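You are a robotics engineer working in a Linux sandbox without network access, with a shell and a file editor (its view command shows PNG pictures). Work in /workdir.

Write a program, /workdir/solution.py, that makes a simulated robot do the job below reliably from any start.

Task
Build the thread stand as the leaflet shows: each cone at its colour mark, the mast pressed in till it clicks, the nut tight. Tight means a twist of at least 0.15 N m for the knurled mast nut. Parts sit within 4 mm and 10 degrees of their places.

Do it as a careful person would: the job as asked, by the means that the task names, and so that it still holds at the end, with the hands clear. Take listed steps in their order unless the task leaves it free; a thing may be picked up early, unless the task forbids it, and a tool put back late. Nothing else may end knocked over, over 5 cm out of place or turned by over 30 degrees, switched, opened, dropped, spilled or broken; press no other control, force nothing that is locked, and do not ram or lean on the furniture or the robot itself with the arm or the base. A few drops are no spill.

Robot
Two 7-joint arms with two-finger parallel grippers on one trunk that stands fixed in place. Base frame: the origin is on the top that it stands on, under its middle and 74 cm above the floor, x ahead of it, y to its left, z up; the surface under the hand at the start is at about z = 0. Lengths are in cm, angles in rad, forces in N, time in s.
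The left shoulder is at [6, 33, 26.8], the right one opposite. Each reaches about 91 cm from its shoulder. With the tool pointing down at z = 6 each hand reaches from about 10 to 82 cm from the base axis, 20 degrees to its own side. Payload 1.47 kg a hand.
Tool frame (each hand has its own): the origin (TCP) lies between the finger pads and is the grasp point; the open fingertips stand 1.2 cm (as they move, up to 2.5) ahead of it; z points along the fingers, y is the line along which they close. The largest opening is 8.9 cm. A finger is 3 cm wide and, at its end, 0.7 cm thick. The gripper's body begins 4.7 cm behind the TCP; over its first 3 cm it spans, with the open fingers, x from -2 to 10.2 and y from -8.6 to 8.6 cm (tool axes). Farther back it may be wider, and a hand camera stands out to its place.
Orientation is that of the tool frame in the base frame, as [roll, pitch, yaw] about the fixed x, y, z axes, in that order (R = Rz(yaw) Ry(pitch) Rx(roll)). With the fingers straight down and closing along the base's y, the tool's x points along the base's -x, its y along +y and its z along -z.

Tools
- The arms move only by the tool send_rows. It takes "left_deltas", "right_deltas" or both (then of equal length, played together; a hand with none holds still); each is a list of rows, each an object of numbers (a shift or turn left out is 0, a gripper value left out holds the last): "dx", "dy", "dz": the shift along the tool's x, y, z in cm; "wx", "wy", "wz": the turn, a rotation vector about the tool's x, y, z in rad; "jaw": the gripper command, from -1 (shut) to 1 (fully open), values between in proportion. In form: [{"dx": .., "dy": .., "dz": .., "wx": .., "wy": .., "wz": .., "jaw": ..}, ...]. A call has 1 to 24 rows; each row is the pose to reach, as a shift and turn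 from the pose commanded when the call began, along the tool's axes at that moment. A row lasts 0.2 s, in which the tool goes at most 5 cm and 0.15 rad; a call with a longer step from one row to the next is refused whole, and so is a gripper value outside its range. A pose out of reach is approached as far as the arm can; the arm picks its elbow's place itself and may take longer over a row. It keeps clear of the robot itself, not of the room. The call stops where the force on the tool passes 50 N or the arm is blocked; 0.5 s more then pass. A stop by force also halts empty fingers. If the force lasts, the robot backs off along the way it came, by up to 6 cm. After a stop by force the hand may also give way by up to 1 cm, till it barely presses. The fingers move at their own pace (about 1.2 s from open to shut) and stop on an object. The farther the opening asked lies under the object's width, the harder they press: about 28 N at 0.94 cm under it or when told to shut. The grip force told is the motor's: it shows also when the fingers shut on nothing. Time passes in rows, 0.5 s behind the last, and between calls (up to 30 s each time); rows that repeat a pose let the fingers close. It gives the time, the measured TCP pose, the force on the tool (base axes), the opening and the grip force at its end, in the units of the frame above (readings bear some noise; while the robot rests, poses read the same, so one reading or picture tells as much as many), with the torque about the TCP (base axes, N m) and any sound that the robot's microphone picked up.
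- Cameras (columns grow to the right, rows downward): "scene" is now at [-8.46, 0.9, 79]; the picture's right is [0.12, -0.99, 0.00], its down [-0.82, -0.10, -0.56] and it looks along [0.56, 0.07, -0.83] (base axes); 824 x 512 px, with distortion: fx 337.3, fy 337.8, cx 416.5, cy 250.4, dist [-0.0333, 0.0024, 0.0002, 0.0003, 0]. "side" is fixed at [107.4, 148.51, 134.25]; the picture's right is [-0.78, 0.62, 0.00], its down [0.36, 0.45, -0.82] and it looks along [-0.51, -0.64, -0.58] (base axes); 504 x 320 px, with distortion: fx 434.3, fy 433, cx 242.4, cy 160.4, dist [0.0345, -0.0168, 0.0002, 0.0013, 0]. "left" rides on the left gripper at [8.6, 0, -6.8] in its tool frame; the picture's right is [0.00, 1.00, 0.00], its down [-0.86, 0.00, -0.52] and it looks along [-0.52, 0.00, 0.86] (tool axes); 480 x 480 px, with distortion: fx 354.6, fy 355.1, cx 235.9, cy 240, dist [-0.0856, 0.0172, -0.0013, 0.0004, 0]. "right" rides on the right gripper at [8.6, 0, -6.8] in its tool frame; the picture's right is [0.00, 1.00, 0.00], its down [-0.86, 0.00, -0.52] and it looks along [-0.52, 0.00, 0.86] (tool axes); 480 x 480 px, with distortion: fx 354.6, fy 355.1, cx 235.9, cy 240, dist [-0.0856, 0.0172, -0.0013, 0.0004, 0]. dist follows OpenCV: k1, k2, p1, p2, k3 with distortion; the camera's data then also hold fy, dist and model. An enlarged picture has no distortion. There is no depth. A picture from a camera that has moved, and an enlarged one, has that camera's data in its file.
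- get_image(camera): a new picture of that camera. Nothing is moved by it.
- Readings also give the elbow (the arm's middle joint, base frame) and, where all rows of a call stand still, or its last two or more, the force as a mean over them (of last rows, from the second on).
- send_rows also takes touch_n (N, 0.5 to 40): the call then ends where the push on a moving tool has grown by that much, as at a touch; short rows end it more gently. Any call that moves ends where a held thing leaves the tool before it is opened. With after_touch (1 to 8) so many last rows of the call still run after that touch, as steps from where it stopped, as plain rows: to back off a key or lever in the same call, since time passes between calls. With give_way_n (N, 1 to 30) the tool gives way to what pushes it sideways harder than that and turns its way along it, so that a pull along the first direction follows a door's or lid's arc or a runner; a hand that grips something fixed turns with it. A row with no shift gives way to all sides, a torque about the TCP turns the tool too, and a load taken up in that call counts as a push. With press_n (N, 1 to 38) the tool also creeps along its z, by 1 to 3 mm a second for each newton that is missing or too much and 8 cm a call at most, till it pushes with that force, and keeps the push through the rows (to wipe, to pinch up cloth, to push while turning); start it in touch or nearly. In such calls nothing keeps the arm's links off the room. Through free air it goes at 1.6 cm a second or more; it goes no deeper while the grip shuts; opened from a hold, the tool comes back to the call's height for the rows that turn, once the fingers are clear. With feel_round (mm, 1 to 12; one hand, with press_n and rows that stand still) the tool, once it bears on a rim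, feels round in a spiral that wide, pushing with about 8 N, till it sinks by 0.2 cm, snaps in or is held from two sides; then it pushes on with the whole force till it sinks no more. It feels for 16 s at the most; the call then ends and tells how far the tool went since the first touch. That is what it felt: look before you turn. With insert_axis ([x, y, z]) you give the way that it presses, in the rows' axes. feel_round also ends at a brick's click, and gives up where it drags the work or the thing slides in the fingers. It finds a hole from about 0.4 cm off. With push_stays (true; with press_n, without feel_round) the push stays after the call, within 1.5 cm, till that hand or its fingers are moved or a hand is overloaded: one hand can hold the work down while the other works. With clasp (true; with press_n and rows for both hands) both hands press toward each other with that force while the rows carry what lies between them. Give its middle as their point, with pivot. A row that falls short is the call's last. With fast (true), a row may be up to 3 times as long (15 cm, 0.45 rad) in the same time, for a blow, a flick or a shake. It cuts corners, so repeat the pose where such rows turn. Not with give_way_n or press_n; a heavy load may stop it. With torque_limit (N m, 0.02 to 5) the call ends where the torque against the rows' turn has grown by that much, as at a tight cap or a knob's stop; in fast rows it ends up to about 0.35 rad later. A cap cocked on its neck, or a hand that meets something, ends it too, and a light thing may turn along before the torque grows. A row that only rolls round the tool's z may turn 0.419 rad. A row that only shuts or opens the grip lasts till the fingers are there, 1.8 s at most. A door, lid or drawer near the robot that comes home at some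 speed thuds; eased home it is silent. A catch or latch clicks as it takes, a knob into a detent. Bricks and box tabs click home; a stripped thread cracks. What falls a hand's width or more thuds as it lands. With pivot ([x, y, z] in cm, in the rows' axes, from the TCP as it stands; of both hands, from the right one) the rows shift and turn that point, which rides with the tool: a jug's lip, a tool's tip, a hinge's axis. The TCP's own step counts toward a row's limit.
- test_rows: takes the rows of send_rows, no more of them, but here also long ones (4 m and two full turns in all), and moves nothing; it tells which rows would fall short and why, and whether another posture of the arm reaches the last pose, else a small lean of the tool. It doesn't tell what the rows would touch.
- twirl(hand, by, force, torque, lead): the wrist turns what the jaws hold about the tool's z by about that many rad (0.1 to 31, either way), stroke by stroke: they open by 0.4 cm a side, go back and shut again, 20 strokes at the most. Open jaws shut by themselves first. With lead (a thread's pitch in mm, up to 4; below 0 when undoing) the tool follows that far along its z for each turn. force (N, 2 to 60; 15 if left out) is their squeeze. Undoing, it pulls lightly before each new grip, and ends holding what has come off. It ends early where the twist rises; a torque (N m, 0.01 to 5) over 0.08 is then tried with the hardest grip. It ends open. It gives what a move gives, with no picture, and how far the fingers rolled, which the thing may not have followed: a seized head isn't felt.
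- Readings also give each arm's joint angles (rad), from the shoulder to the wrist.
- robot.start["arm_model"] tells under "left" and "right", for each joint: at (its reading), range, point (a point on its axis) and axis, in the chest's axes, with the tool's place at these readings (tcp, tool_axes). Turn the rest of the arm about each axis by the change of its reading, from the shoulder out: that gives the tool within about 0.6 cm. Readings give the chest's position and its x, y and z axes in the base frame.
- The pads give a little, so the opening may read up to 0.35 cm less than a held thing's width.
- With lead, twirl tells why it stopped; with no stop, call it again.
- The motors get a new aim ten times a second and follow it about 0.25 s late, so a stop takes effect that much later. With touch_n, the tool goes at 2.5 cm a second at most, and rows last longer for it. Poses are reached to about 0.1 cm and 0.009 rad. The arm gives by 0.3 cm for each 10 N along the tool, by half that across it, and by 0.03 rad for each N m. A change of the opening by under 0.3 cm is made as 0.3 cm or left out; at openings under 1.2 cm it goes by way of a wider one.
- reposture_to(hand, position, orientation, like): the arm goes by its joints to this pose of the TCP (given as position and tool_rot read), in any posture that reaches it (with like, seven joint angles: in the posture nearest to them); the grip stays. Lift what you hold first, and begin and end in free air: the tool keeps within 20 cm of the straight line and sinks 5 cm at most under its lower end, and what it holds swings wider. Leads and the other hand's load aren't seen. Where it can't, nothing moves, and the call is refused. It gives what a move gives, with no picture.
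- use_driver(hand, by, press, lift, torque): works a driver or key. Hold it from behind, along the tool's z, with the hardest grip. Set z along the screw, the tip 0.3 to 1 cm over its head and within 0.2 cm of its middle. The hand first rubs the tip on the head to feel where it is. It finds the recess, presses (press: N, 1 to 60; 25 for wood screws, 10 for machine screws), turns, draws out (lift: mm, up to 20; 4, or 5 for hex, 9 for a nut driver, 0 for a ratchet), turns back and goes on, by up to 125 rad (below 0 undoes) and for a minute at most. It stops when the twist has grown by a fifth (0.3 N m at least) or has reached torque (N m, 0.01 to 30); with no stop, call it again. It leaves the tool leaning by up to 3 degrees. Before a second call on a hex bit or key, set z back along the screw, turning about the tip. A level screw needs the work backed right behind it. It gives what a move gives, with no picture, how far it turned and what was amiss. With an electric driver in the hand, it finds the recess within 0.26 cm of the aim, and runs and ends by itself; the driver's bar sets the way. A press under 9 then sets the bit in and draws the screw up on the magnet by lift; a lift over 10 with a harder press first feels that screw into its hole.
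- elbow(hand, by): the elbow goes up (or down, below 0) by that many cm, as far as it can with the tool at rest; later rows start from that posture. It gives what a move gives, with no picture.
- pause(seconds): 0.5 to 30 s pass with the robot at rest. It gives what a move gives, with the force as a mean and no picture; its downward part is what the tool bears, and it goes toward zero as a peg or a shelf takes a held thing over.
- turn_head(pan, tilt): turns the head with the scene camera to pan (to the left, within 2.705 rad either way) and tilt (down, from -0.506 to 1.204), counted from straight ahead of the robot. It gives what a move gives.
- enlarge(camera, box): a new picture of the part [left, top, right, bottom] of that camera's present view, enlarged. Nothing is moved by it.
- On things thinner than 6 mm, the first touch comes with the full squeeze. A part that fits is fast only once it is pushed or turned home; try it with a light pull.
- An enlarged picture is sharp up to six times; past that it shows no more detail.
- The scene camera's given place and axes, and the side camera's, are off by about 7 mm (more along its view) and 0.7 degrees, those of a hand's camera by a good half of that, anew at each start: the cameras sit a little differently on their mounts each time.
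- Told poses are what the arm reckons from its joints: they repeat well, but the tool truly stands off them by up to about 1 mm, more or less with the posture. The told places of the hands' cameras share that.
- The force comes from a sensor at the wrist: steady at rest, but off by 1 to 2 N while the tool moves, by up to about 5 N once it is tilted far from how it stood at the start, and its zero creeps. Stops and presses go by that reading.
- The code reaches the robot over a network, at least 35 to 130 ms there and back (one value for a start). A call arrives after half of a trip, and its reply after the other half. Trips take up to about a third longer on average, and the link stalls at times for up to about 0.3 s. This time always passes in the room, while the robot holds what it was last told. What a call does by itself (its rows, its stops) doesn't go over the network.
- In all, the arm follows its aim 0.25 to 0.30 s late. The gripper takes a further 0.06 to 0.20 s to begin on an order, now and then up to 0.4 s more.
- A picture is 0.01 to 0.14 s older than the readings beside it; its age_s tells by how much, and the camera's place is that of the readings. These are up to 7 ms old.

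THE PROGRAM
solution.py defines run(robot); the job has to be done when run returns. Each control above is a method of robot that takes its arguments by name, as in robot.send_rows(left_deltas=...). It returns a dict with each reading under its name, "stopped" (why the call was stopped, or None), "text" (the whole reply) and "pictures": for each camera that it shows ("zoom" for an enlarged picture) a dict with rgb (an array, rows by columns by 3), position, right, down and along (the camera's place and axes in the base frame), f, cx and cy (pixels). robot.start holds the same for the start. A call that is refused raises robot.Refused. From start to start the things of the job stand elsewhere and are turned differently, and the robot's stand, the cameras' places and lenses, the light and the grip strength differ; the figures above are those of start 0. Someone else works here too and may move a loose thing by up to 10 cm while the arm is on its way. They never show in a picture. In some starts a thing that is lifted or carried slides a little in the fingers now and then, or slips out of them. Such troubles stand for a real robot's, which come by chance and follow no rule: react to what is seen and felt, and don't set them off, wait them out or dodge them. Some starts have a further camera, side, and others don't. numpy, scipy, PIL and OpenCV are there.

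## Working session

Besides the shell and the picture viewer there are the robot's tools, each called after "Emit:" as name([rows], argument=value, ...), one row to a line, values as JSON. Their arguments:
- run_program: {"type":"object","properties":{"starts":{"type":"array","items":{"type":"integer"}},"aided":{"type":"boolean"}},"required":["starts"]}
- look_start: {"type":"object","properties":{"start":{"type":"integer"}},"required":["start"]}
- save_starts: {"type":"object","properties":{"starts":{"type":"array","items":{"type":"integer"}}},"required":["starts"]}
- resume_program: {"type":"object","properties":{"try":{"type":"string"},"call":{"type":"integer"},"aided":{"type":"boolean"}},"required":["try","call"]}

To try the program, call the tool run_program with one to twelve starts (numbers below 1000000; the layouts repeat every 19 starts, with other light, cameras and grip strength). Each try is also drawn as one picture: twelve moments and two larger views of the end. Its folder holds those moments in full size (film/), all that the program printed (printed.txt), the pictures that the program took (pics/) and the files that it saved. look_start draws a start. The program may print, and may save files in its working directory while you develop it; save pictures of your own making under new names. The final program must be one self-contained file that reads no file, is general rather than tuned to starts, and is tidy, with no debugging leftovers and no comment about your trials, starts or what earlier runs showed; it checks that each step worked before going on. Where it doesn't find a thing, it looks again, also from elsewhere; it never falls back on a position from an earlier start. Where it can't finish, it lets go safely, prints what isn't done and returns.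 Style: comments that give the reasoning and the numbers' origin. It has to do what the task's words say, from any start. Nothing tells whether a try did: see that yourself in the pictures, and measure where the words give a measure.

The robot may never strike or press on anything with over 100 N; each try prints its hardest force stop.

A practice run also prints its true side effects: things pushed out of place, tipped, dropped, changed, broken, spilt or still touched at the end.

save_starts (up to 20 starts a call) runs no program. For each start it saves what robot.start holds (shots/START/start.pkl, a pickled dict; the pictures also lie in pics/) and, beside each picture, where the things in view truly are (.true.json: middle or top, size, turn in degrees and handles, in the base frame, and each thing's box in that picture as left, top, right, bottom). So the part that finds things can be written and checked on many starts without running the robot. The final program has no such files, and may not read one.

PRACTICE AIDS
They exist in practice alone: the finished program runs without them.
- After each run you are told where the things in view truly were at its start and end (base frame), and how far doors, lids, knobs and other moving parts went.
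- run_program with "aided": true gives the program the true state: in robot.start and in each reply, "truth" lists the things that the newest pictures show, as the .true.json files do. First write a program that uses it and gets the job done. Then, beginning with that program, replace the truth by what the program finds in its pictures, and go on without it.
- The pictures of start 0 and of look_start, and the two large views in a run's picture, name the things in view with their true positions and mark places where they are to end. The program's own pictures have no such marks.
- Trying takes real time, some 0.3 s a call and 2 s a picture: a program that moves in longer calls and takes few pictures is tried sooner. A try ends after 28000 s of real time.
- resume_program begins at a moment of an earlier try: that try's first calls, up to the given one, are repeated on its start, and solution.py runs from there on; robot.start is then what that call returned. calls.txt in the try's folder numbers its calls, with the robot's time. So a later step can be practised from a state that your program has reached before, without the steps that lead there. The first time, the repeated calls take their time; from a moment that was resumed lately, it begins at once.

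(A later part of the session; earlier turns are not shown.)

```bash
cd /workdir && cat src/a_geometry.py src/b_shapes.py
```

```text
import itertools
from collections import namedtuple
from contextlib import contextmanager
from functools import lru_cache

import cv2
import numpy as np
from numpy.linalg import inv as inverse
from scipy.ndimage import gaussian_filter1d, maximum_filter
from scipy.optimize import least_squares
from scipy.sparse.csgraph import dijkstra
from scipy.spatial.transform import Rotation

UP = np.array([0.0, 0.0, 1.0])
TAU = 2 * np.pi


# ---------------------------------------------------------------------------
# Geometry. Lengths are in cm, angles in rad, poses are 4 x 4 matrices.
# ---------------------------------------------------------------------------

def spin(axis, angle):
    """Rotation matrices about axis 0, 1 or 2, for one angle or an array."""
    angle = np.asarray(angle, float)
    i, j = (axis + 1) % 3, (axis + 2) % 3
    out = np.zeros(angle.shape + (3, 3))
    out[..., axis, axis] = 1
    out[..., i, i] = out[..., j, j] = np.cos(angle)
    out[..., j, i] = np.sin(angle)
    out[..., i, j] = -np.sin(angle)
    return out


def pose(place=(0, 0, 0), turn=None):
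    out = np.eye(4)
    out[:3, 3] = place
    if turn is not None:
        out[:3, :3] = turn
    return out


def apply(T, points):
    return np.asarray(points, float) @ T[:3, :3].T + T[:3, 3]


def undo(T, points):
    return (np.asarray(points, float) - T[:3, 3]) @ T[:3, :3]


def shifted(T, by):
    out = T.copy()
    out[..., :3, 3] += by
    return out


def twist(six):
    """The pose given by a shift and a rotation vector."""
    return pose(six[:3], cv2.Rodrigues(np.array(six[3:6], float))[0])


def about(frame, six):
    """The move given by a shift along, and a turn about, a frame's axes."""
    return frame @ twist(six) @ inverse(frame)


def untwist(T):
    return np.r_[T[:3, 3], Rotation.from_matrix(T[:3, :3]).as_rotvec()]


def unit(v):
    return v / (np.linalg.norm(v, axis=-1, keepdims=True) + 1e-12)


def angle_between(a, b):
    return float(np.arccos(np.clip(unit(a) @ unit(b), -1, 1)))


def least_turn(a, b):
    """The smallest rotation that takes direction a to direction b."""
    axis = np.cross(a, b)
    if np.linalg.norm(axis) < 1e-6:
        axis = np.cross(a, [0.6, 0.8, 0.1])
    return twist(np.r_[0, 0, 0, unit(axis) * angle_between(a, b)])[:3, :3]


def between(A, B, share):
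    return A @ twist(share * untwist(inverse(A) @ B))


# ---------------------------------------------------------------------------
# The things of the job, as tubes and boxes. One description serves to find a
# thing in a picture, to tell what hides it, and to keep the hands off it.
# ---------------------------------------------------------------------------

Tube = namedtuple("Tube", "z0 z1 r0 r1 bore")     # round the thing's z
Box = namedtuple("Box", "size centre")
AROUND = spin(2, np.arange(8) * TAU / 8)[:, 0]
EDGE_STEP = 0.22       # spacing of the points that stand for an edge


def circle(radius, centre):
    a = np.linspace(0, TAU, int(np.clip(TAU * radius / EDGE_STEP, 16, 48)), endpoint=False)
    return np.c_[centre + radius * np.c_[np.cos(a), np.sin(a), 0 * a], -np.sin(a), np.cos(a), 0 * a]


def line(p, q):
    """Points along an edge, each with the edge's direction. The ends are left
    out, where a picture blurs one edge into the next."""
    p, q = np.array(p, float), np.array(q, float)
    count = int(np.clip(np.linalg.norm(q - p) / EDGE_STEP, 2, 28))
    share = (np.arange(count)[:, None] + 1) / (count + 1)
    return np.c_[p + share * (q - p), np.tile(unit(q - p), (count, 1))]


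def rectangle(size, centre):
    c = [np.add(centre, [sx * size[0] / 2, sy * size[1] / 2, 0]) for sx, sy in ((1, 1), (-1, 1), (-1, -1), (1, -1))]
    return np.vstack([line(c[i - 1], c[i]) for i in range(4)])


class Shape:
    def __init__(self, colour="", tubes=(), boxes=(), marks=()):
        """The first tube or box has the colour; marks are further edges."""
        self.colour, self.tubes, self.boxes = colour, tubes, boxes
        edges, fill, hull = list(marks), [], []
        for b in boxes:
            signs = np.array(list(itertools.product((-1, 1), repeat=3)))
            corners = b.centre + signs * np.divide(b.size, 2)
            hull.append(corners)
            edges += [line(corners[i], corners[j]) for i, j in itertools.combinations(range(8), 2)
                      if (signs[i] != signs[j]).sum() == 1]
            ticks = [np.linspace(0.8 - side / 2, side / 2 - 0.8, min(int(side / 1.5), 7)) if side > 3 else [0]
                     for side in b.size]
            fill.append(np.array(list(itertools.product(*ticks))) + b.centre)
        for t in tubes:
            for z, r in ((t.z0, t.r0), (t.z1, t.r1)):
                edges += [circle(v, (0, 0, z)) for v in (r, t.bore) if v]
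                hull.append(circle(r, (0, 0, z))[:, :3])
            levels = np.linspace(0, 1, int(t.z1 - t.z0) // 2 + 3)[1:-1]
            fill.append(np.vstack([(t.z0 + share * (t.z1 - t.z0)) * UP + 0.75 * (t.r0 + share * (t.r1 - t.r0)) * AROUND
                                   for share in levels]))
        self.hull = np.vstack(hull)
        self.middle = (self.hull.min(0) + self.hull.max(0)) / 2
        self.radius = np.linalg.norm(self.hull - self.middle, axis=1).max()
        self.fixed_edges = np.vstack(edges)
        self.core = fill[0]              # points that show the colour from any side
        flanks = [np.linspace(t.r0 * out + t.z0 * UP, t.r1 * out + t.z1 * UP, 9) for t in tubes for out in AROUND]
        points = np.vstack([self.hull, self.fixed_edges[:, :3], *flanks])
        self.points = points[np.unique(np.round(points / 0.7), axis=0, return_index=True)[1]]

    def distance(self, points):
        """Signed distance of points, given in the shape's frame."""
        x, y, z = points[..., 0], points[..., 1], points[..., 2]
        best = np.full(z.shape, np.inf)
        r = np.hypot(x, y) if self.tubes else None
        for t in self.tubes:
            side = r - np.interp(z, (t.z0, t.z1), (t.r0, t.r1))
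            if t.bore:
                side = np.maximum(side, t.bore - r)
            end = np.maximum(t.z0 - z, z - t.z1)
            best = np.minimum(best, np.where((side > 0) & (end > 0), np.hypot(side, end), np.maximum(side, end)))
        for b in self.boxes:
            dx, dy, dz = (abs(v - c) - s / 2 for v, c, s in zip((x, y, z), b.centre, b.size))
            outside = np.sqrt(np.maximum(dx, 0) ** 2 + np.maximum(dy, 0) ** 2 + np.maximum(dz, 0) ** 2)
            best = np.minimum(best, outside + np.minimum(np.maximum(np.maximum(dx, dy), dz), 0))
        return best

    def hides(self, points, eye, margin):
        """Which points lie behind the shape, swollen by margin, for this eye."""
        rays = unit(eye - points)
        nearest = ((self.middle - points) * rays).sum(1)
        miss = np.linalg.norm(points + nearest[:, None] * rays - self.middle, axis=1)
        half = np.sqrt(np.maximum((self.radius + abs(margin)) ** 2 - miss ** 2, 0))
        at, end = np.maximum(nearest - half, 0.03), nearest + half
        hidden, going = np.zeros(len(points), bool), np.flatnonzero((half > 0) & (end > 0))
        while len(going):
            gap = self.distance(points[going] + at[going, None] * rays[going]) - margin
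            hidden[going] = gap < 0
            at[going] += np.maximum(gap, 0.1)
            going = going[(gap >= 0) & (at[going] < end[going])]
        return hidden

    def edges(self, eye):
        """The edges and outlines that an eye sees, in the shape's frame."""
        edges = [self.fixed_edges]
        for t in self.tubes:
            # A tube's outline runs where the line of sight grazes its flank.
            graze = (t.r0 + (t.r1 - t.r0) / (t.z1 - t.z0) * (eye[2] - t.z0)) / (np.hypot(*eye[:2]) + 1e-9)
            if abs(graze) < 0.95 and t.z1 - t.z0 > 0.5:
                for a in np.arctan2(eye[1], eye[0]) + np.arccos(graze) * np.array([1, -1]):
                    out = np.array([np.cos(a), np.sin(a), 0])
                    edges.append(line(t.r0 * out + t.z0 * UP, t.r1 * out + t.z1 * UP))
        edges = np.vstack(edges)
        edges = edges[self.distance(edges[:, :3]) > -0.01]
        return edges[~self.hides(edges[:, :3], eye, -0.012)]


# All sizes were measured in enlarged pictures taken from several sides. Each
# part's frame has its origin in the middle of the face that goes down in the
# finished stand, and its x along the stand.
BASE_TOP, SOCKET_TOP, BOARD_TOP, REST_TOP = 2.1, 3.5, 1.2, 2.4
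ROW_Y = 0.5                    # the holes and the socket lie off the base's middle
STATIONS = (-11.0, -4.7, 4.7, 11.0)
MARK_Y = -3.4
CONE_COLOURS = ("red", "yellow", "teal", "pink")
FELT = (28.5, 24.5)            # the lining of a board
CUP_PLACES = [(-11.0, y, BOARD_TOP) for y in (-9.6, -3.2, 3.2, 9.6)]      # in a board's frame
REST_PLACES = [(8.7, y, BOARD_TOP) for y in (-6.5, 6.5)]

SHAPES = {
    "base": Shape("slate", boxes=[Box((29, 9, 1.8), (0, 0, 1.2)), Box((3.22, 2.42, 1.4), (0, ROW_Y, 2.8))],
                  marks=[circle(0.86, (x, ROW_Y, BASE_TOP + 0.03)) for x in STATIONS]
                  + [rectangle((3.2, 1.4), (x, MARK_Y, BASE_TOP + 0.05)) for x in STATIONS]
                  + [rectangle((2.14, 1.34), (0, ROW_Y, SOCKET_TOP))]),
    "pin": Shape("steel", [Tube(0.06, 8.94, 0.5, 0.5, 0)], marks=[circle(0.38, (0, 0, 0)), circle(0.38, (0, 0, 9))]),
    "saucer": Shape("white", [Tube(0, 0.25, 2.6, 2.37, 0.55), Tube(0.03, 1.2, 2.6, 2.6, 2.37)]),
    "holder": Shape("black", [Tube(0, 3.4, 1.2, 0.85, 0.55)]),
    **{colour: Shape(colour, [Tube(0.72, 7.5, 2.15, 1.56, 0), Tube(0, 0.3, 2.15, 2.15, 1.3),
                              Tube(7.5, 8.2, 0.89, 0.89, 0.6)]) for colour in CONE_COLOURS},
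    "mast": Shape("grey", [Tube(17.5, 18.85, 0.3, 0.3, 0)],
                  [Box((1.8, 1.0, 16.5), (0, 0, 8.25)), Box((1.2, 0.8, 1.0), (0, 0, 17.0))]),
    "guide": Shape("slate", boxes=[Box((24.4, 1.8, 0.6), (0, 0, 0.3)), Box((2.8, 2.2, 1.0), (0, 0, 0.5))],
                   marks=[circle(0.62, (x, 0, 0.72)) for x in STATIONS] + [rectangle((1.28, 0.88), (0, 0, 1.0))]),
    "nut": Shape("brass", [Tube(0.8, 1.9, 1.28, 1.28, 0.29), Tube(0, 0.5, 0.78, 0.78, 0.29),
                           Tube(0.48, 0.82, 0.72, 1.25, 0.29)]),
    "board": Shape("felt", boxes=[Box((30, 26, BOARD_TOP), (0, 0, BOARD_TOP / 2))],
                   marks=[rectangle(FELT, (0, 0, BOARD_TOP))]),
    "cup": Shape("brown", [Tube(0, 1.6, 1.1, 1.1, 0.58)]),
    "rest": Shape("brown", boxes=[Box((9.6, 0.95, 1.2), (0, 0, 0.6))]),
    # An A3 sheet on a card. Its frame has x across the sheet and z up along it.
    "leaflet": Shape(boxes=[Box((42, 0.4, 29.7), (0, 0, 14.85))]),
}


class Thing:
    def __init__(self, kind, place, shape=None):
        self.kind, self.pose, self.shape = kind, place, shape or SHAPES[kind]

    @property
    def middle(self):
        return apply(self.pose, self.shape.middle)

    @property
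    def axis(self):
        return self.pose[:3, 2]

    def at(self, place):
        return Thing(self.kind, place, self.shape)

    def distance(self, points):
        return self.shape.distance(undo(self.pose, points))
```

```bash
cd /workdir && cat src/c_vision.py src/d_arm.py
```

```text
# ---------------------------------------------------------------------------
# Pictures: projecting the shapes, scoring a guess, and fitting it to edges.
# ---------------------------------------------------------------------------

# Ranges of log(red / green), log(blue / green) and log(green), each less the
# bare table's, which takes out a camera's colour cast and brightness. They
# hold nineteen in twenty of the values measured on the parts.
COLOURS = {
    "white": ((-0.14, -0.08), (0.17, 0.26), (-0.15, 0.6)),
    "grey": ((-0.22, -0.10), (0.21, 0.40), (-0.75, 0.1)),
    "steel": ((-0.16, -0.07), (0.15, 0.32), (-0.6, 0.7)),
    "slate": ((-0.18, -0.04), (0.15, 0.35), (-1.25, -0.5)),
    "black": ((-0.16, -0.03), (0.12, 0.32), (-2.5, -0.95)),
    "wood": ((-0.025, 0.04), (-0.07, 0.04), (-0.6, 0.3)),
    "felt": ((-0.09, -0.035), (0.06, 0.16), (-0.5, 0.1)),
    "brown": ((0.08, 0.17), (-0.14, 0.0), (-0.75, -0.1)),
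    "brass": ((-0.08, 0.22), (-0.9, -0.2), (-1.7, 0.6)),
    "red": ((0.40, 1.2), (0.15, 0.5), (-1.7, -0.3)),
    "yellow": ((0.03, 0.2), (-1.1, -0.26), (-0.85, 0.3)),
    "teal": ((-1.3, -0.33), (0.1, 0.32), (-1.2, 0.1)),
    "pink": ((0.12, 0.34), (0.27, 0.52), (-0.9, 0.25)),
}
TABLE = ((24.0, 69.0), (-73.0, 73.0))       # the part of the top that lies before the leaflet


def table_grid(step):
    return np.stack(np.meshgrid(*(np.arange(*span, step) for span in TABLE), 0), -1).reshape(-1, 3)


def sample(image, pixels):
    """Bilinear values of an image at an array of (column, row) places."""
    flat = pixels.reshape(-1, 2).astype(np.float32)
    padded = np.resize(flat, (-(-len(flat) // 1024), 1024, 2))
    values = cv2.remap(image, padded, None, cv2.INTER_LINEAR, borderMode=cv2.BORDER_REPLICATE)
    return values.reshape((-1,) + image.shape[2:])[:len(flat)].reshape(pixels.shape[:-1] + image.shape[2:])


class View:
    """One picture with its camera. mount is that camera's error of place and
    turn; the array is shared, so a better calibration mends earlier views."""

    def __init__(self, picture, mount, blockers=(), balls=None):
        self.rgb = np.asarray(picture["rgb"], np.float32)
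        u, _, vt = np.linalg.svd(np.array([picture["right"], picture["down"], picture["along"]], float).T)
        self.told = pose(picture["position"], u @ vt)
        self.focal = np.array([picture["f"], picture.get("fy", picture["f"])], float)
        # cx and cy count from a pixel's corner, OpenCV from its middle.
        self.centre = np.array([picture["cx"], picture["cy"]], float) - 0.5
        self.dist = np.array(picture.get("dist", np.zeros(5)), float)
        self.mount, self.blockers, self.balls = mount, list(blockers), balls
        self.fields, self.tints, self.liked = {}, None, (None, None)

    @property
    def eye(self):
        return self.told @ twist(self.mount)

    def project(self, points, eye=None):
        p = undo(self.eye if eye is None else eye, points)
        xy = p[..., :2] / np.maximum(p[..., 2:], 1e-3)
        if self.dist.any():
            k1, k2, p1, p2, k3 = self.dist
            x, y = xy[..., 0], xy[..., 1]
            r = np.minimum(x * x + y * y, 2.5)
            gain = 1 + r * (k1 + r * (k2 + r * k3))
            xy = np.stack([x * gain + 2 * p1 * x * y + p2 * (r + 2 * x * x),
                           y * gain + 2 * p2 * x * y + p1 * (r + 2 * y * y)], -1)
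        return xy * self.focal + self.centre

    def ground(self, pixels, height):
        """Where the rays through these pixels meet the level at that height."""
        K = np.array([[self.focal[0], 0, self.centre[0]], [0, self.focal[1], self.centre[1]], [0, 0, 1]])
        xy = cv2.undistortPoints(np.array(pixels, float).reshape(-1, 1, 2), K, self.dist).reshape(-1, 2)
        eye = self.eye
        rays = np.c_[xy, np.ones(len(xy))] @ eye[:3, :3].T
        return eye[:3, 3] + rays * ((height - eye[2, 3]) / np.minimum(rays[:, 2], -1e-3))[:, None]

    def scale(self, point):
        """Pixels for each cm at this point."""
        return self.focal[0] / max(undo(self.eye, point)[2], 1.0)

    def inside(self, pixels, border=4):
        return (pixels >= border).all(-1) & (pixels < np.array(self.rgb.shape[1::-1]) - border).all(-1)

    def shows(self, points, others=()):
        """Which points lie in the picture, clear of the robot and of others."""
        eye = self.eye[:3, 3]
        seen = self.inside(self.project(points))
        for thing in (*self.blockers, *others):
            seen[seen] = ~thing.shape.hides(undo(thing.pose, points[seen]), undo(thing.pose, eye), 0.06)
        if self.balls is not None and seen.any():
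            rays, to_balls = unit(points[seen] - eye), self.balls[:, :3] - eye
            along = rays @ to_balls.T
            crossed = (to_balls ** 2).sum(1) - along ** 2 < self.balls[:, 3] ** 2
            nearer = along < np.linalg.norm(points[seen] - eye, axis=1)[:, None]
            seen[seen] = ~(crossed & nearer & (along > 0)).any(1)
        return seen

    def edges(self, thing, others=()):
        """The thing's edge points that this picture can show, in its frame."""
        edges = thing.shape.edges(undo(thing.pose, self.eye[:3, 3]))
        return edges[self.shows(apply(thing.pose, edges[:, :3]), others)]

    def outline(self, place, edges):
        """Pixels of edge points, and the unit normals of the edges there."""
        at = self.project(apply(place, edges[:, :3]))
        way = unit(self.project(apply(place, edges[:, :3] + 0.01 * edges[:, 3:])) - at)
        return at, np.c_[-way[:, 1], way[:, 0]]

    def likeness(self, colour):
        """For each pixel, from 0 to 1, how well it has that colour."""
        if self.tints is None:
            level = np.log(cv2.GaussianBlur(self.rgb, (0, 0), 1.0) + 10)
            tints = np.stack([level[..., 0] - level[..., 1], level[..., 2] - level[..., 1], level[..., 1]], -1)
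            places = table_grid(1.5)
            places = places[self.shows(places)]
            top = sample(tints, self.project(places)) if len(places) > 20 else tints[::9, ::9].reshape(-1, 3)
            # Bare wood is the warmest wide area; only small parts are warmer.
            order = np.argsort(top[:, 0] - top[:, 1])
            self.tints = tints - np.median(top[order[int(0.65 * len(top)):int(0.92 * len(top))]], 0)
        if self.liked[0] != colour:
            low, high = np.array(COLOURS[colour], np.float32).T
            off = np.maximum(np.maximum(low - self.tints, self.tints - high), 0) / np.float32([0.025, 0.035, 0.15])
            self.liked = colour, np.exp(-(off ** 2).sum(2))
        return self.liked[1]

    def field(self, spread):
        """The direction of the edges at each pixel, as a doubled angle so that
        light on dark and dark on light count alike. Its length nears 1 where
        the brightness steps by well over 5 %, whatever the light."""
        spread = 0.7 * 1.4 ** round(np.log(max(spread, 0.7) / 0.7) / np.log(1.4))
        if spread not in self.fields:
            level = cv2.GaussianBlur(np.log(self.rgb + 20), (0, 0), 0.8)
            gx, gy = (cv2.Sobel(level, -1, dx, 1 - dx, scale=0.125) for dx in (1, 0))
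            parts = np.stack([(gx * gx - gy * gy).mean(2), (2 * gx * gy).mean(2), (gx * gx + gy * gy).mean(2)], -1)
            parts = cv2.GaussianBlur(parts, (0, 0), spread)
            self.fields[spread] = parts[..., :2] / (parts[..., 2:] + 0.012 ** 2 / max(spread, 1.0))
        return self.fields[spread]

    def agreement(self, at, normals, spread):
        """For each edge point, from -1 to 1: does an edge run that way there?"""
        doubled = np.stack([normals[..., 0] ** 2 - normals[..., 1] ** 2, 2 * normals[..., 0] * normals[..., 1]], -1)
        return (sample(self.field(spread), at) * doubled).sum(-1) * self.inside(at, 1)

    def nearest_edges(self, at, normals, reach):
        """Search across each edge point for the strongest step within reach
        pixels. Gives the places found and a weight for each, 0 for none."""
        steps = np.arange(-reach - 3, reach + 3.01, 0.5)
        across = at[:, None] + steps[:, None] * normals[:, None]
        way = np.c_[normals[:, 1], -normals[:, 0]][:, None]
        profile = sum(sample(self.rgb, across + k * way) for k in (-2.0, -0.7, 0.7, 2.0)) / 4
        slope = np.linalg.norm(gaussian_filter1d(profile, 1.4, axis=1, order=1), axis=2)
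        contrast = slope / (profile.mean(2) + 20)
        peak = (slope[:, 1:-1] > slope[:, :-2]) & (slope[:, 1:-1] >= slope[:, 2:]) & (abs(steps[1:-1]) <= reach)
        merit = peak * np.sqrt(contrast[:, 1:-1]) * np.exp(-(steps[1:-1] / reach) ** 2)
        rows, i = np.arange(len(at)), merit.argmax(1) + 1
        before, top, after = slope[rows, i - 1], slope[rows, i], slope[rows, i + 1]
        offset = steps[i] + np.clip(0.25 * (before - after) / (before - 2 * top + after - 1e-9), -0.25, 0.25)
        weight = np.clip((contrast[rows, i] - 0.008) / 0.03, 0, 1) * (merit.max(1) > 0)
        return at + offset[:, None] * normals, weight


def support(thing, views, others=()):
    """How well the pictures' edges bear a guess out, from 0 for none to 1, and
    the share of its edges that the best picture shows."""
    values, share = [], 0.0
    for view in views:
        every = thing.shape.edges(undo(thing.pose, view.eye[:3, 3]))
        edges = every[view.shows(apply(thing.pose, every[:, :3]), others)]
        share = max(share, len(edges) / max(len(every), 1))
        if len(edges):
            values.append(view.agreement(*view.outline(thing.pose, edges), 0.03 * view.scale(thing.middle)))
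    return (float(np.concatenate(values).mean()) if values else 0.0), share


def best_shift(sightings, reach, axes=np.eye(3)[:2]):
    """The common shift, by up to reach along two axes, that lays the things'
    edges best on the pictures, and how well they agree then. sightings are
    (view, thing, others). This takes a guess near enough for fit_edges."""
    total, scale = np.zeros(3), sightings[0][0].scale(sightings[0][1].middle)
    while True:
        step = max(reach / 14, 0.03, 0.7 / scale)
        ticks = np.arange(-reach, reach + step / 2, step)
        shifts = total + np.stack(np.meshgrid(ticks, ticks), -1).reshape(-1, 2) @ axes
        agreed = []
        for view, thing, others in sightings:
            edges = view.edges(thing.at(shifted(thing.pose, total)), others)
            if len(edges) >= 8:
                edges = edges[::len(edges) // 250 + 1]
                at = view.project(apply(thing.pose, edges[:, :3]) + shifts[:, None])
                spread = 0.6 * step * view.scale(thing.middle)
                agreed.append(view.agreement(at, view.outline(thing.pose, edges)[1], spread))
        if not agreed:
            return total, 0.0
        score = np.hstack(agreed).mean(1)
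        total, reach = shifts[score.argmax()], 2.5 * step
        if step <= max(0.05, 1 / scale):
            return total, score.max()


def slide(thing, view, reach, others=()):
    """The thing shifted over the table to where it fits the picture best."""
    return thing.at(shifted(thing.pose, best_shift([(view, thing, others)], reach)[0]))


def fit_edges(sightings, place, sigma, reaches, start=None):
    """Least squares over parameters x, each with its prior spread in sigma.
    sightings are (view, thing, others); place(x, k) gives the k-th sighting's
    eye and the thing's pose. Each round pairs the edge points anew with what
    the picture has within that round's reach (cm)."""
    sigma = np.asarray(sigma, float)
    free = np.flatnonzero(sigma > 0)
    x = np.zeros(len(sigma)) if start is None else start.copy()
    for reach in reaches:
        pairs = []
        for k, (view, thing, others) in enumerate(sightings):
            eye, where = place(x, k)
            # A changed eye is put on the thing, so that the view can stay as it is.
            seen = thing.at(view.eye @ inverse(eye) @ where)
            edges = view.edges(seen, others)
            if len(edges):
                at, normals = view.outline(seen.pose, edges)
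                found, weight = view.nearest_edges(at, normals, max(2.0, reach * view.scale(seen.middle)))
                pairs.append((k, view, edges[:, :3], found, normals, weight))
        if not pairs:
            break

        def misses(x):
            out = []
            for k, view, points, found, normals, _ in pairs:
                eye, where = place(x, k)
                out.append(((view.project(apply(where, points), eye) - found) * normals).sum(1))
            return np.concatenate(out)

        miss, weight = misses(x), np.concatenate([p[-1] for p in pairs])
        if (weight > 0).sum() < 6:
            break
        J = np.stack([(misses(x + 1e-4 * np.eye(len(x))[i]) - miss) / 1e-4 for i in free], 1)
        prior, step = 1 / sigma[free] ** 2, np.zeros(len(free))
        for _ in range(8):
            left = miss + J @ step
            spread = max(0.4, 1.5 * np.median(abs(left[weight > 0])))
            # Neighbouring points err together, so about eight count as one.
            w = weight / (spread ** 2 + left ** 2) / 8
            step = np.linalg.solve(J.T @ (w[:, None] * J) + np.diag(prior), -J.T @ (w * miss) - prior * x[free])
        x[free] += step
    return x


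def refine(thing, views, sigma, others=(), reaches=(0.15, 0.1, 0.06, 0.05), axes=None):
    """The thing fitted to the pictures. sigma tells how far it may shift along,
    and turn about, the axes (the base frame's, if none are given)."""
    frame, eyes = pose(thing.middle, axes), [view.eye for view in views]
    x = fit_edges([(view, thing, others) for view in views],
                  lambda x, k: (eyes[k], about(frame, x) @ thing.pose), sigma, reaches)
    return thing.at(about(frame, x) @ thing.pose)


# ---------------------------------------------------------------------------
# The arm and the gripper as the planner sees them.
# ---------------------------------------------------------------------------

# The links of robot.start["arm_model"] with all joints at zero, where the axes
# are z, y, z, y, z, y, z: shoulder to elbow, elbow to wrist, wrist to TCP.
UPPER_ARM = np.array([5.25, 0.0, 29.3])
FOREARM = np.array([-7.75, 0.0, 34.25])
HAND = np.array([-7.6, 0.0, 24.68])
STRETCHED = np.arctan2(UPPER_ARM[0], UPPER_ARM[2]) - np.arctan2(FOREARM[0], FOREARM[2])
FULL_OPENING = 8.88
DOWN = np.diag([-1.0, 1.0, -1.0])

# Balls (x, y, z, radius) that cover the right arm's links in the scene camera's
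# pictures, by the number of joints that turn them, from the shoulder, elbow or
# wrist. The left arm is its mirror image.
LINK_BALLS = {
    2: [(0, 0, 0, 5.5), (0, 7.5, 0, 5), (0, 8, 6, 4.5), (0, 7.5, 12, 5), (0, 0, 12, 5), (0, 0, 18, 4.5)],
    3: [(1, 0, 23, 5), (5.25, 0, 29.3, 5.5)],
    4: [(0, -7, 0, 5), (-7.75, -6, 1, 5), (-7.75, 0, 3, 5), (-7.75, 0, 9, 4.7), (-7.75, 0, 15, 4.7)],
    5: [(0, 0, -14, 4.5), (0, -3, -10, 4), (0, -6.5, -6, 3.7), (0, -6.5, 0, 4)],
    6: [(0, 0, 0, 4.5), (-4, 0, 0, 4.5), (-7.6, 0, -0.5, 4.2), (-7.6, 0, 3.5, 4.2),
        (-4, 0, 3, 4), (-7.6, 0, 7.5, 4.2)],
}
# The open gripper with its camera in a few balls, for keeping it off the robot.
ROUGH_GRIPPER = np.array([(0, 0, -16, 4.9), (0, 0, -9.5, 5.6), (0, 5, -5, 3.8), (0, -5, -5, 3.8), (0, 3.3, 0, 3.3),
                          (0, -3.3, 0, 3.3), (9.3, 0, -8.2, 2.3), (6, 0, -10.5, 2)])


def carried(tools, balls):
    """Balls given in the tool frame, at one tool pose or at an array of them."""
    places = balls[:, :3] @ np.swapaxes(tools[..., :3, :3], -1, -2) + tools[..., None, :3, 3]
    return np.concatenate([places, np.broadcast_to(balls[:, 3:], places.shape[:-1] + (1,))], -1)


def specks(thing):
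    """A thing's surface as balls of no size."""
    return np.c_[apply(thing.pose, thing.shape.points), np.zeros(len(thing.shape.points))]


def gaps(balls, things, floor=0.0):
    """For each ball, its gap to the table and the things; exact up to 4 cm."""
    gap = balls[..., 2] - balls[..., 3] - floor
    flat = balls.reshape(-1, 4)
    low, high = (flat[:, :3] - flat[:, 3:]).min(0), (flat[:, :3] + flat[:, 3:]).max(0)
    for thing in things:
        hull = apply(thing.pose, thing.shape.hull)
        lower, upper = hull.min(0) - 4, hull.max(0) + 4
        if (lower < high).all() and (upper > low).all():
            near = ((balls[..., :3] + balls[..., 3:] > lower) & (balls[..., :3] - balls[..., 3:] < upper)).all(-1)
            gap[near] = np.minimum(gap[near], thing.distance(balls[near][:, :3]) - balls[near][:, 3])
    return gap


def gaps_between(a, b):
    """For each of the balls a, its gap to the nearest of the balls b."""
    spans = np.linalg.norm(a[..., :, None, :3] - b[..., None, :, :3], axis=-1)
    return (spans - a[..., :, None, 3] - b[..., None, :, 3]).min(-1)


def finger_reach(opening):
    """How far the fingertips stand ahead of the TCP. Each finger swings on a
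    5.5 cm link, which gives the stated 1.2 cm when open and 2.5 cm at most."""
    sideways = 3.55 - (FULL_OPENING - opening) / 2
    return np.sqrt(5.5 ** 2 - sideways ** 2) - 3.0


def gripper_balls(opening):
    """Balls (x, y, z, radius) in the tool frame that fill the gripper, as
    measured in pictures of one hand from the other."""
    half, tip = opening / 2, finger_reach(opening)
    side = [(x, half + 0.35, tip - back, 0.36)
            for x in np.linspace(-1.25, 1.25, 6) for back in np.linspace(0.35, 3.85, 8)]
    side += [(x, half + 0.9, tip - back, 0.5)
             for x in (-0.35, 0.35) for back in np.linspace(1.3, 3.7, 4)]
    side += [(x, half + 1.1, tip - 4.6, 0.8) for x in (-0.8, 0, 0.8)]
    for share in np.linspace(0.2, 1, 5):
        side.append((0, half + 1.2 + 2.4 * share, tip - 4.4 - 3.2 * share, 0.95))
        side += [(x, (half + 1.1) * (1 - share) + 2 * share, (tip - 4.6) * (1 - share) - 7.5 * share, 0.8)
                 for x in (-0.8, 0.8)]
    side += [(x, y, -5.6, 1.0) for x in (-1.3, 0, 1.3) for y in (0.5, 1.7, 2.9, 4.1)]
    side += [(0, y, z, r) for z, r in ((-7.5, 2.7), (-10, 3.2), (-12.5, 3.6)) for y in (0.9, 5.3 - r)]
    middle = [(0, 0, -16, 4.9), (9.3, 0, -8.2, 2.1), (7.2, 0, -9.7, 1.0), (5.3, 0, -11, 1.0)]
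    side = np.array(side)
    return np.vstack([side, side * [1, -1, 1, 1], middle])


class ArmModel:
    """Kinematics of one arm. Joint angles are as the robot reads them."""

    def __init__(self, start, name):
        model = start["arm_model"][name]
        self.shoulder = np.add(model["point"][0], start["chest position"])
        self.limits = np.array(model["range"])
        # The left arm counts its joints about z the other way round.
        self.signs = np.where(np.arange(7) % 2, 1.0, np.sign(model["axis"][0][2]))

    def strain(self, joints):
        """How ill a posture suits fine work: joints near their ends, the arm
        nearly straight, the wrist straight or folded, the elbow swung out."""
        q = np.atleast_2d(joints)
        spare = np.minimum(q - self.limits[:, 0], self.limits[:, 1] - q)
        cost = 25 * (np.maximum(0.45 - spare, 0) ** 2).sum(1) + 8 * np.maximum(1.05 - q[:, 3], 0) ** 2
        cost += 8 * np.maximum(0.45 - abs(q[:, 5]), 0) ** 2 + 3 * np.maximum(abs(q[:, 5] - 0.7) - 1.5, 0) ** 2
        cost += 0.15 * q[:, 2] ** 2 + 0.05 * q[:, 4] ** 2 + 0.3 * np.maximum(abs(q[:, 0]) - 1.3, 0) ** 2
        return np.where((spare.min(1) > 0.1) & (q[:, 3] > STRETCHED + 0.2), cost, np.inf)

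    def links(self, joints):
        """For rows of joint angles: the tool poses and the links' balls."""
        q = np.atleast_2d(joints) * self.signs
        turn, origin, balls = np.eye(3), np.tile(self.shoulder, (len(q), 1)), []
        for i in range(7):
            if i == 3:
                origin = origin + turn @ UPPER_ARM
            elif i == 4:
                origin = origin + turn @ FOREARM
            elif i == 6:
                origin = origin + turn @ HAND
            turn = turn @ spin(1 if i % 2 else 2, q[:, i])
            for x, y, z, radius in LINK_BALLS.get(i + 1, ()):
                balls.append(np.c_[origin + turn @ np.array([x, y * self.signs[0], z]), np.full(len(q), radius)])
        tools = np.tile(np.eye(4), (len(q), 1, 1))
        tools[:, :3, :3], tools[:, :3, 3] = turn @ spin(2, np.pi), origin
        return tools, np.stack(balls, 1)

    def postures(self, tool):
        """All postures that reach a tool pose, one family for each angle of the
        last joint. That angle fixes the wrist, its distance from the shoulder
        fixes the elbow's bend, and the elbow has to swing round to where the
        fifth axis is square to the sixth."""
        q7 = np.linspace(*self.limits[6], 141)
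        R6 = tool[:3, :3] @ spin(2, np.pi - q7)
        wrist = tool[:3, 3] - R6 @ HAND - self.shoulder
        a, b = np.linalg.norm(UPPER_ARM), np.linalg.norm(FOREARM)
        bend = ((wrist ** 2).sum(1) - a * a - b * b) / (2 * a * b)
        q4 = STRETCHED + np.arccos(np.clip(bend, -1, 1))
        span = UPPER_ARM + spin(1, q4) @ FOREARM
        slope = np.arctan2(span[:, 0], span[:, 2])
        along, sixth = unit(wrist), R6[:, :, 1]
        shared = (along * sixth).sum(1)
        across = sixth - shared[:, None] * along
        swing = -shared / np.tan(q4 - slope) / (np.linalg.norm(across, axis=1) + 1e-9)
        ok = np.tile((abs(bend) < 1) & (abs(swing) < 1), 2)
        swing = np.clip(swing, -1, 1)[:, None]
        across = unit(across)
        aside = np.sqrt(1 - swing ** 2) * np.cross(along, across)
        out = np.vstack([swing * across + aside, swing * across - aside])[ok]
        along, slope, q4, q7, R6 = (np.concatenate([v, v])[ok] for v in (along, slope, q4, q7, R6))
        R3 = np.stack([out, np.cross(along, out), along], -1) @ spin(1, -slope)
        rest = (R3 @ spin(1, q4)).transpose(0, 2, 1) @ R6
        q5, q6 = np.arctan2(-rest[:, 0, 1], rest[:, 1, 1]), np.arctan2(-rest[:, 2, 0], rest[:, 2, 2])
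        q6 = np.where(q6 < -np.pi / 2 - 0.5, q6 + TAU, q6)
        found = [np.c_[np.arctan2(s * R3[:, 1, 2], s * R3[:, 0, 2]), s * np.arccos(np.clip(R3[:, 2, 2], -1, 1)),
                       np.arctan2(s * R3[:, 2, 1], -s * R3[:, 2, 0]), q4, q5, q6, q7] for s in (1, -1)]
        q = np.vstack(found) * self.signs
        return q[((q > self.limits[:, 0]) & (q < self.limits[:, 1])).all(1)]
```

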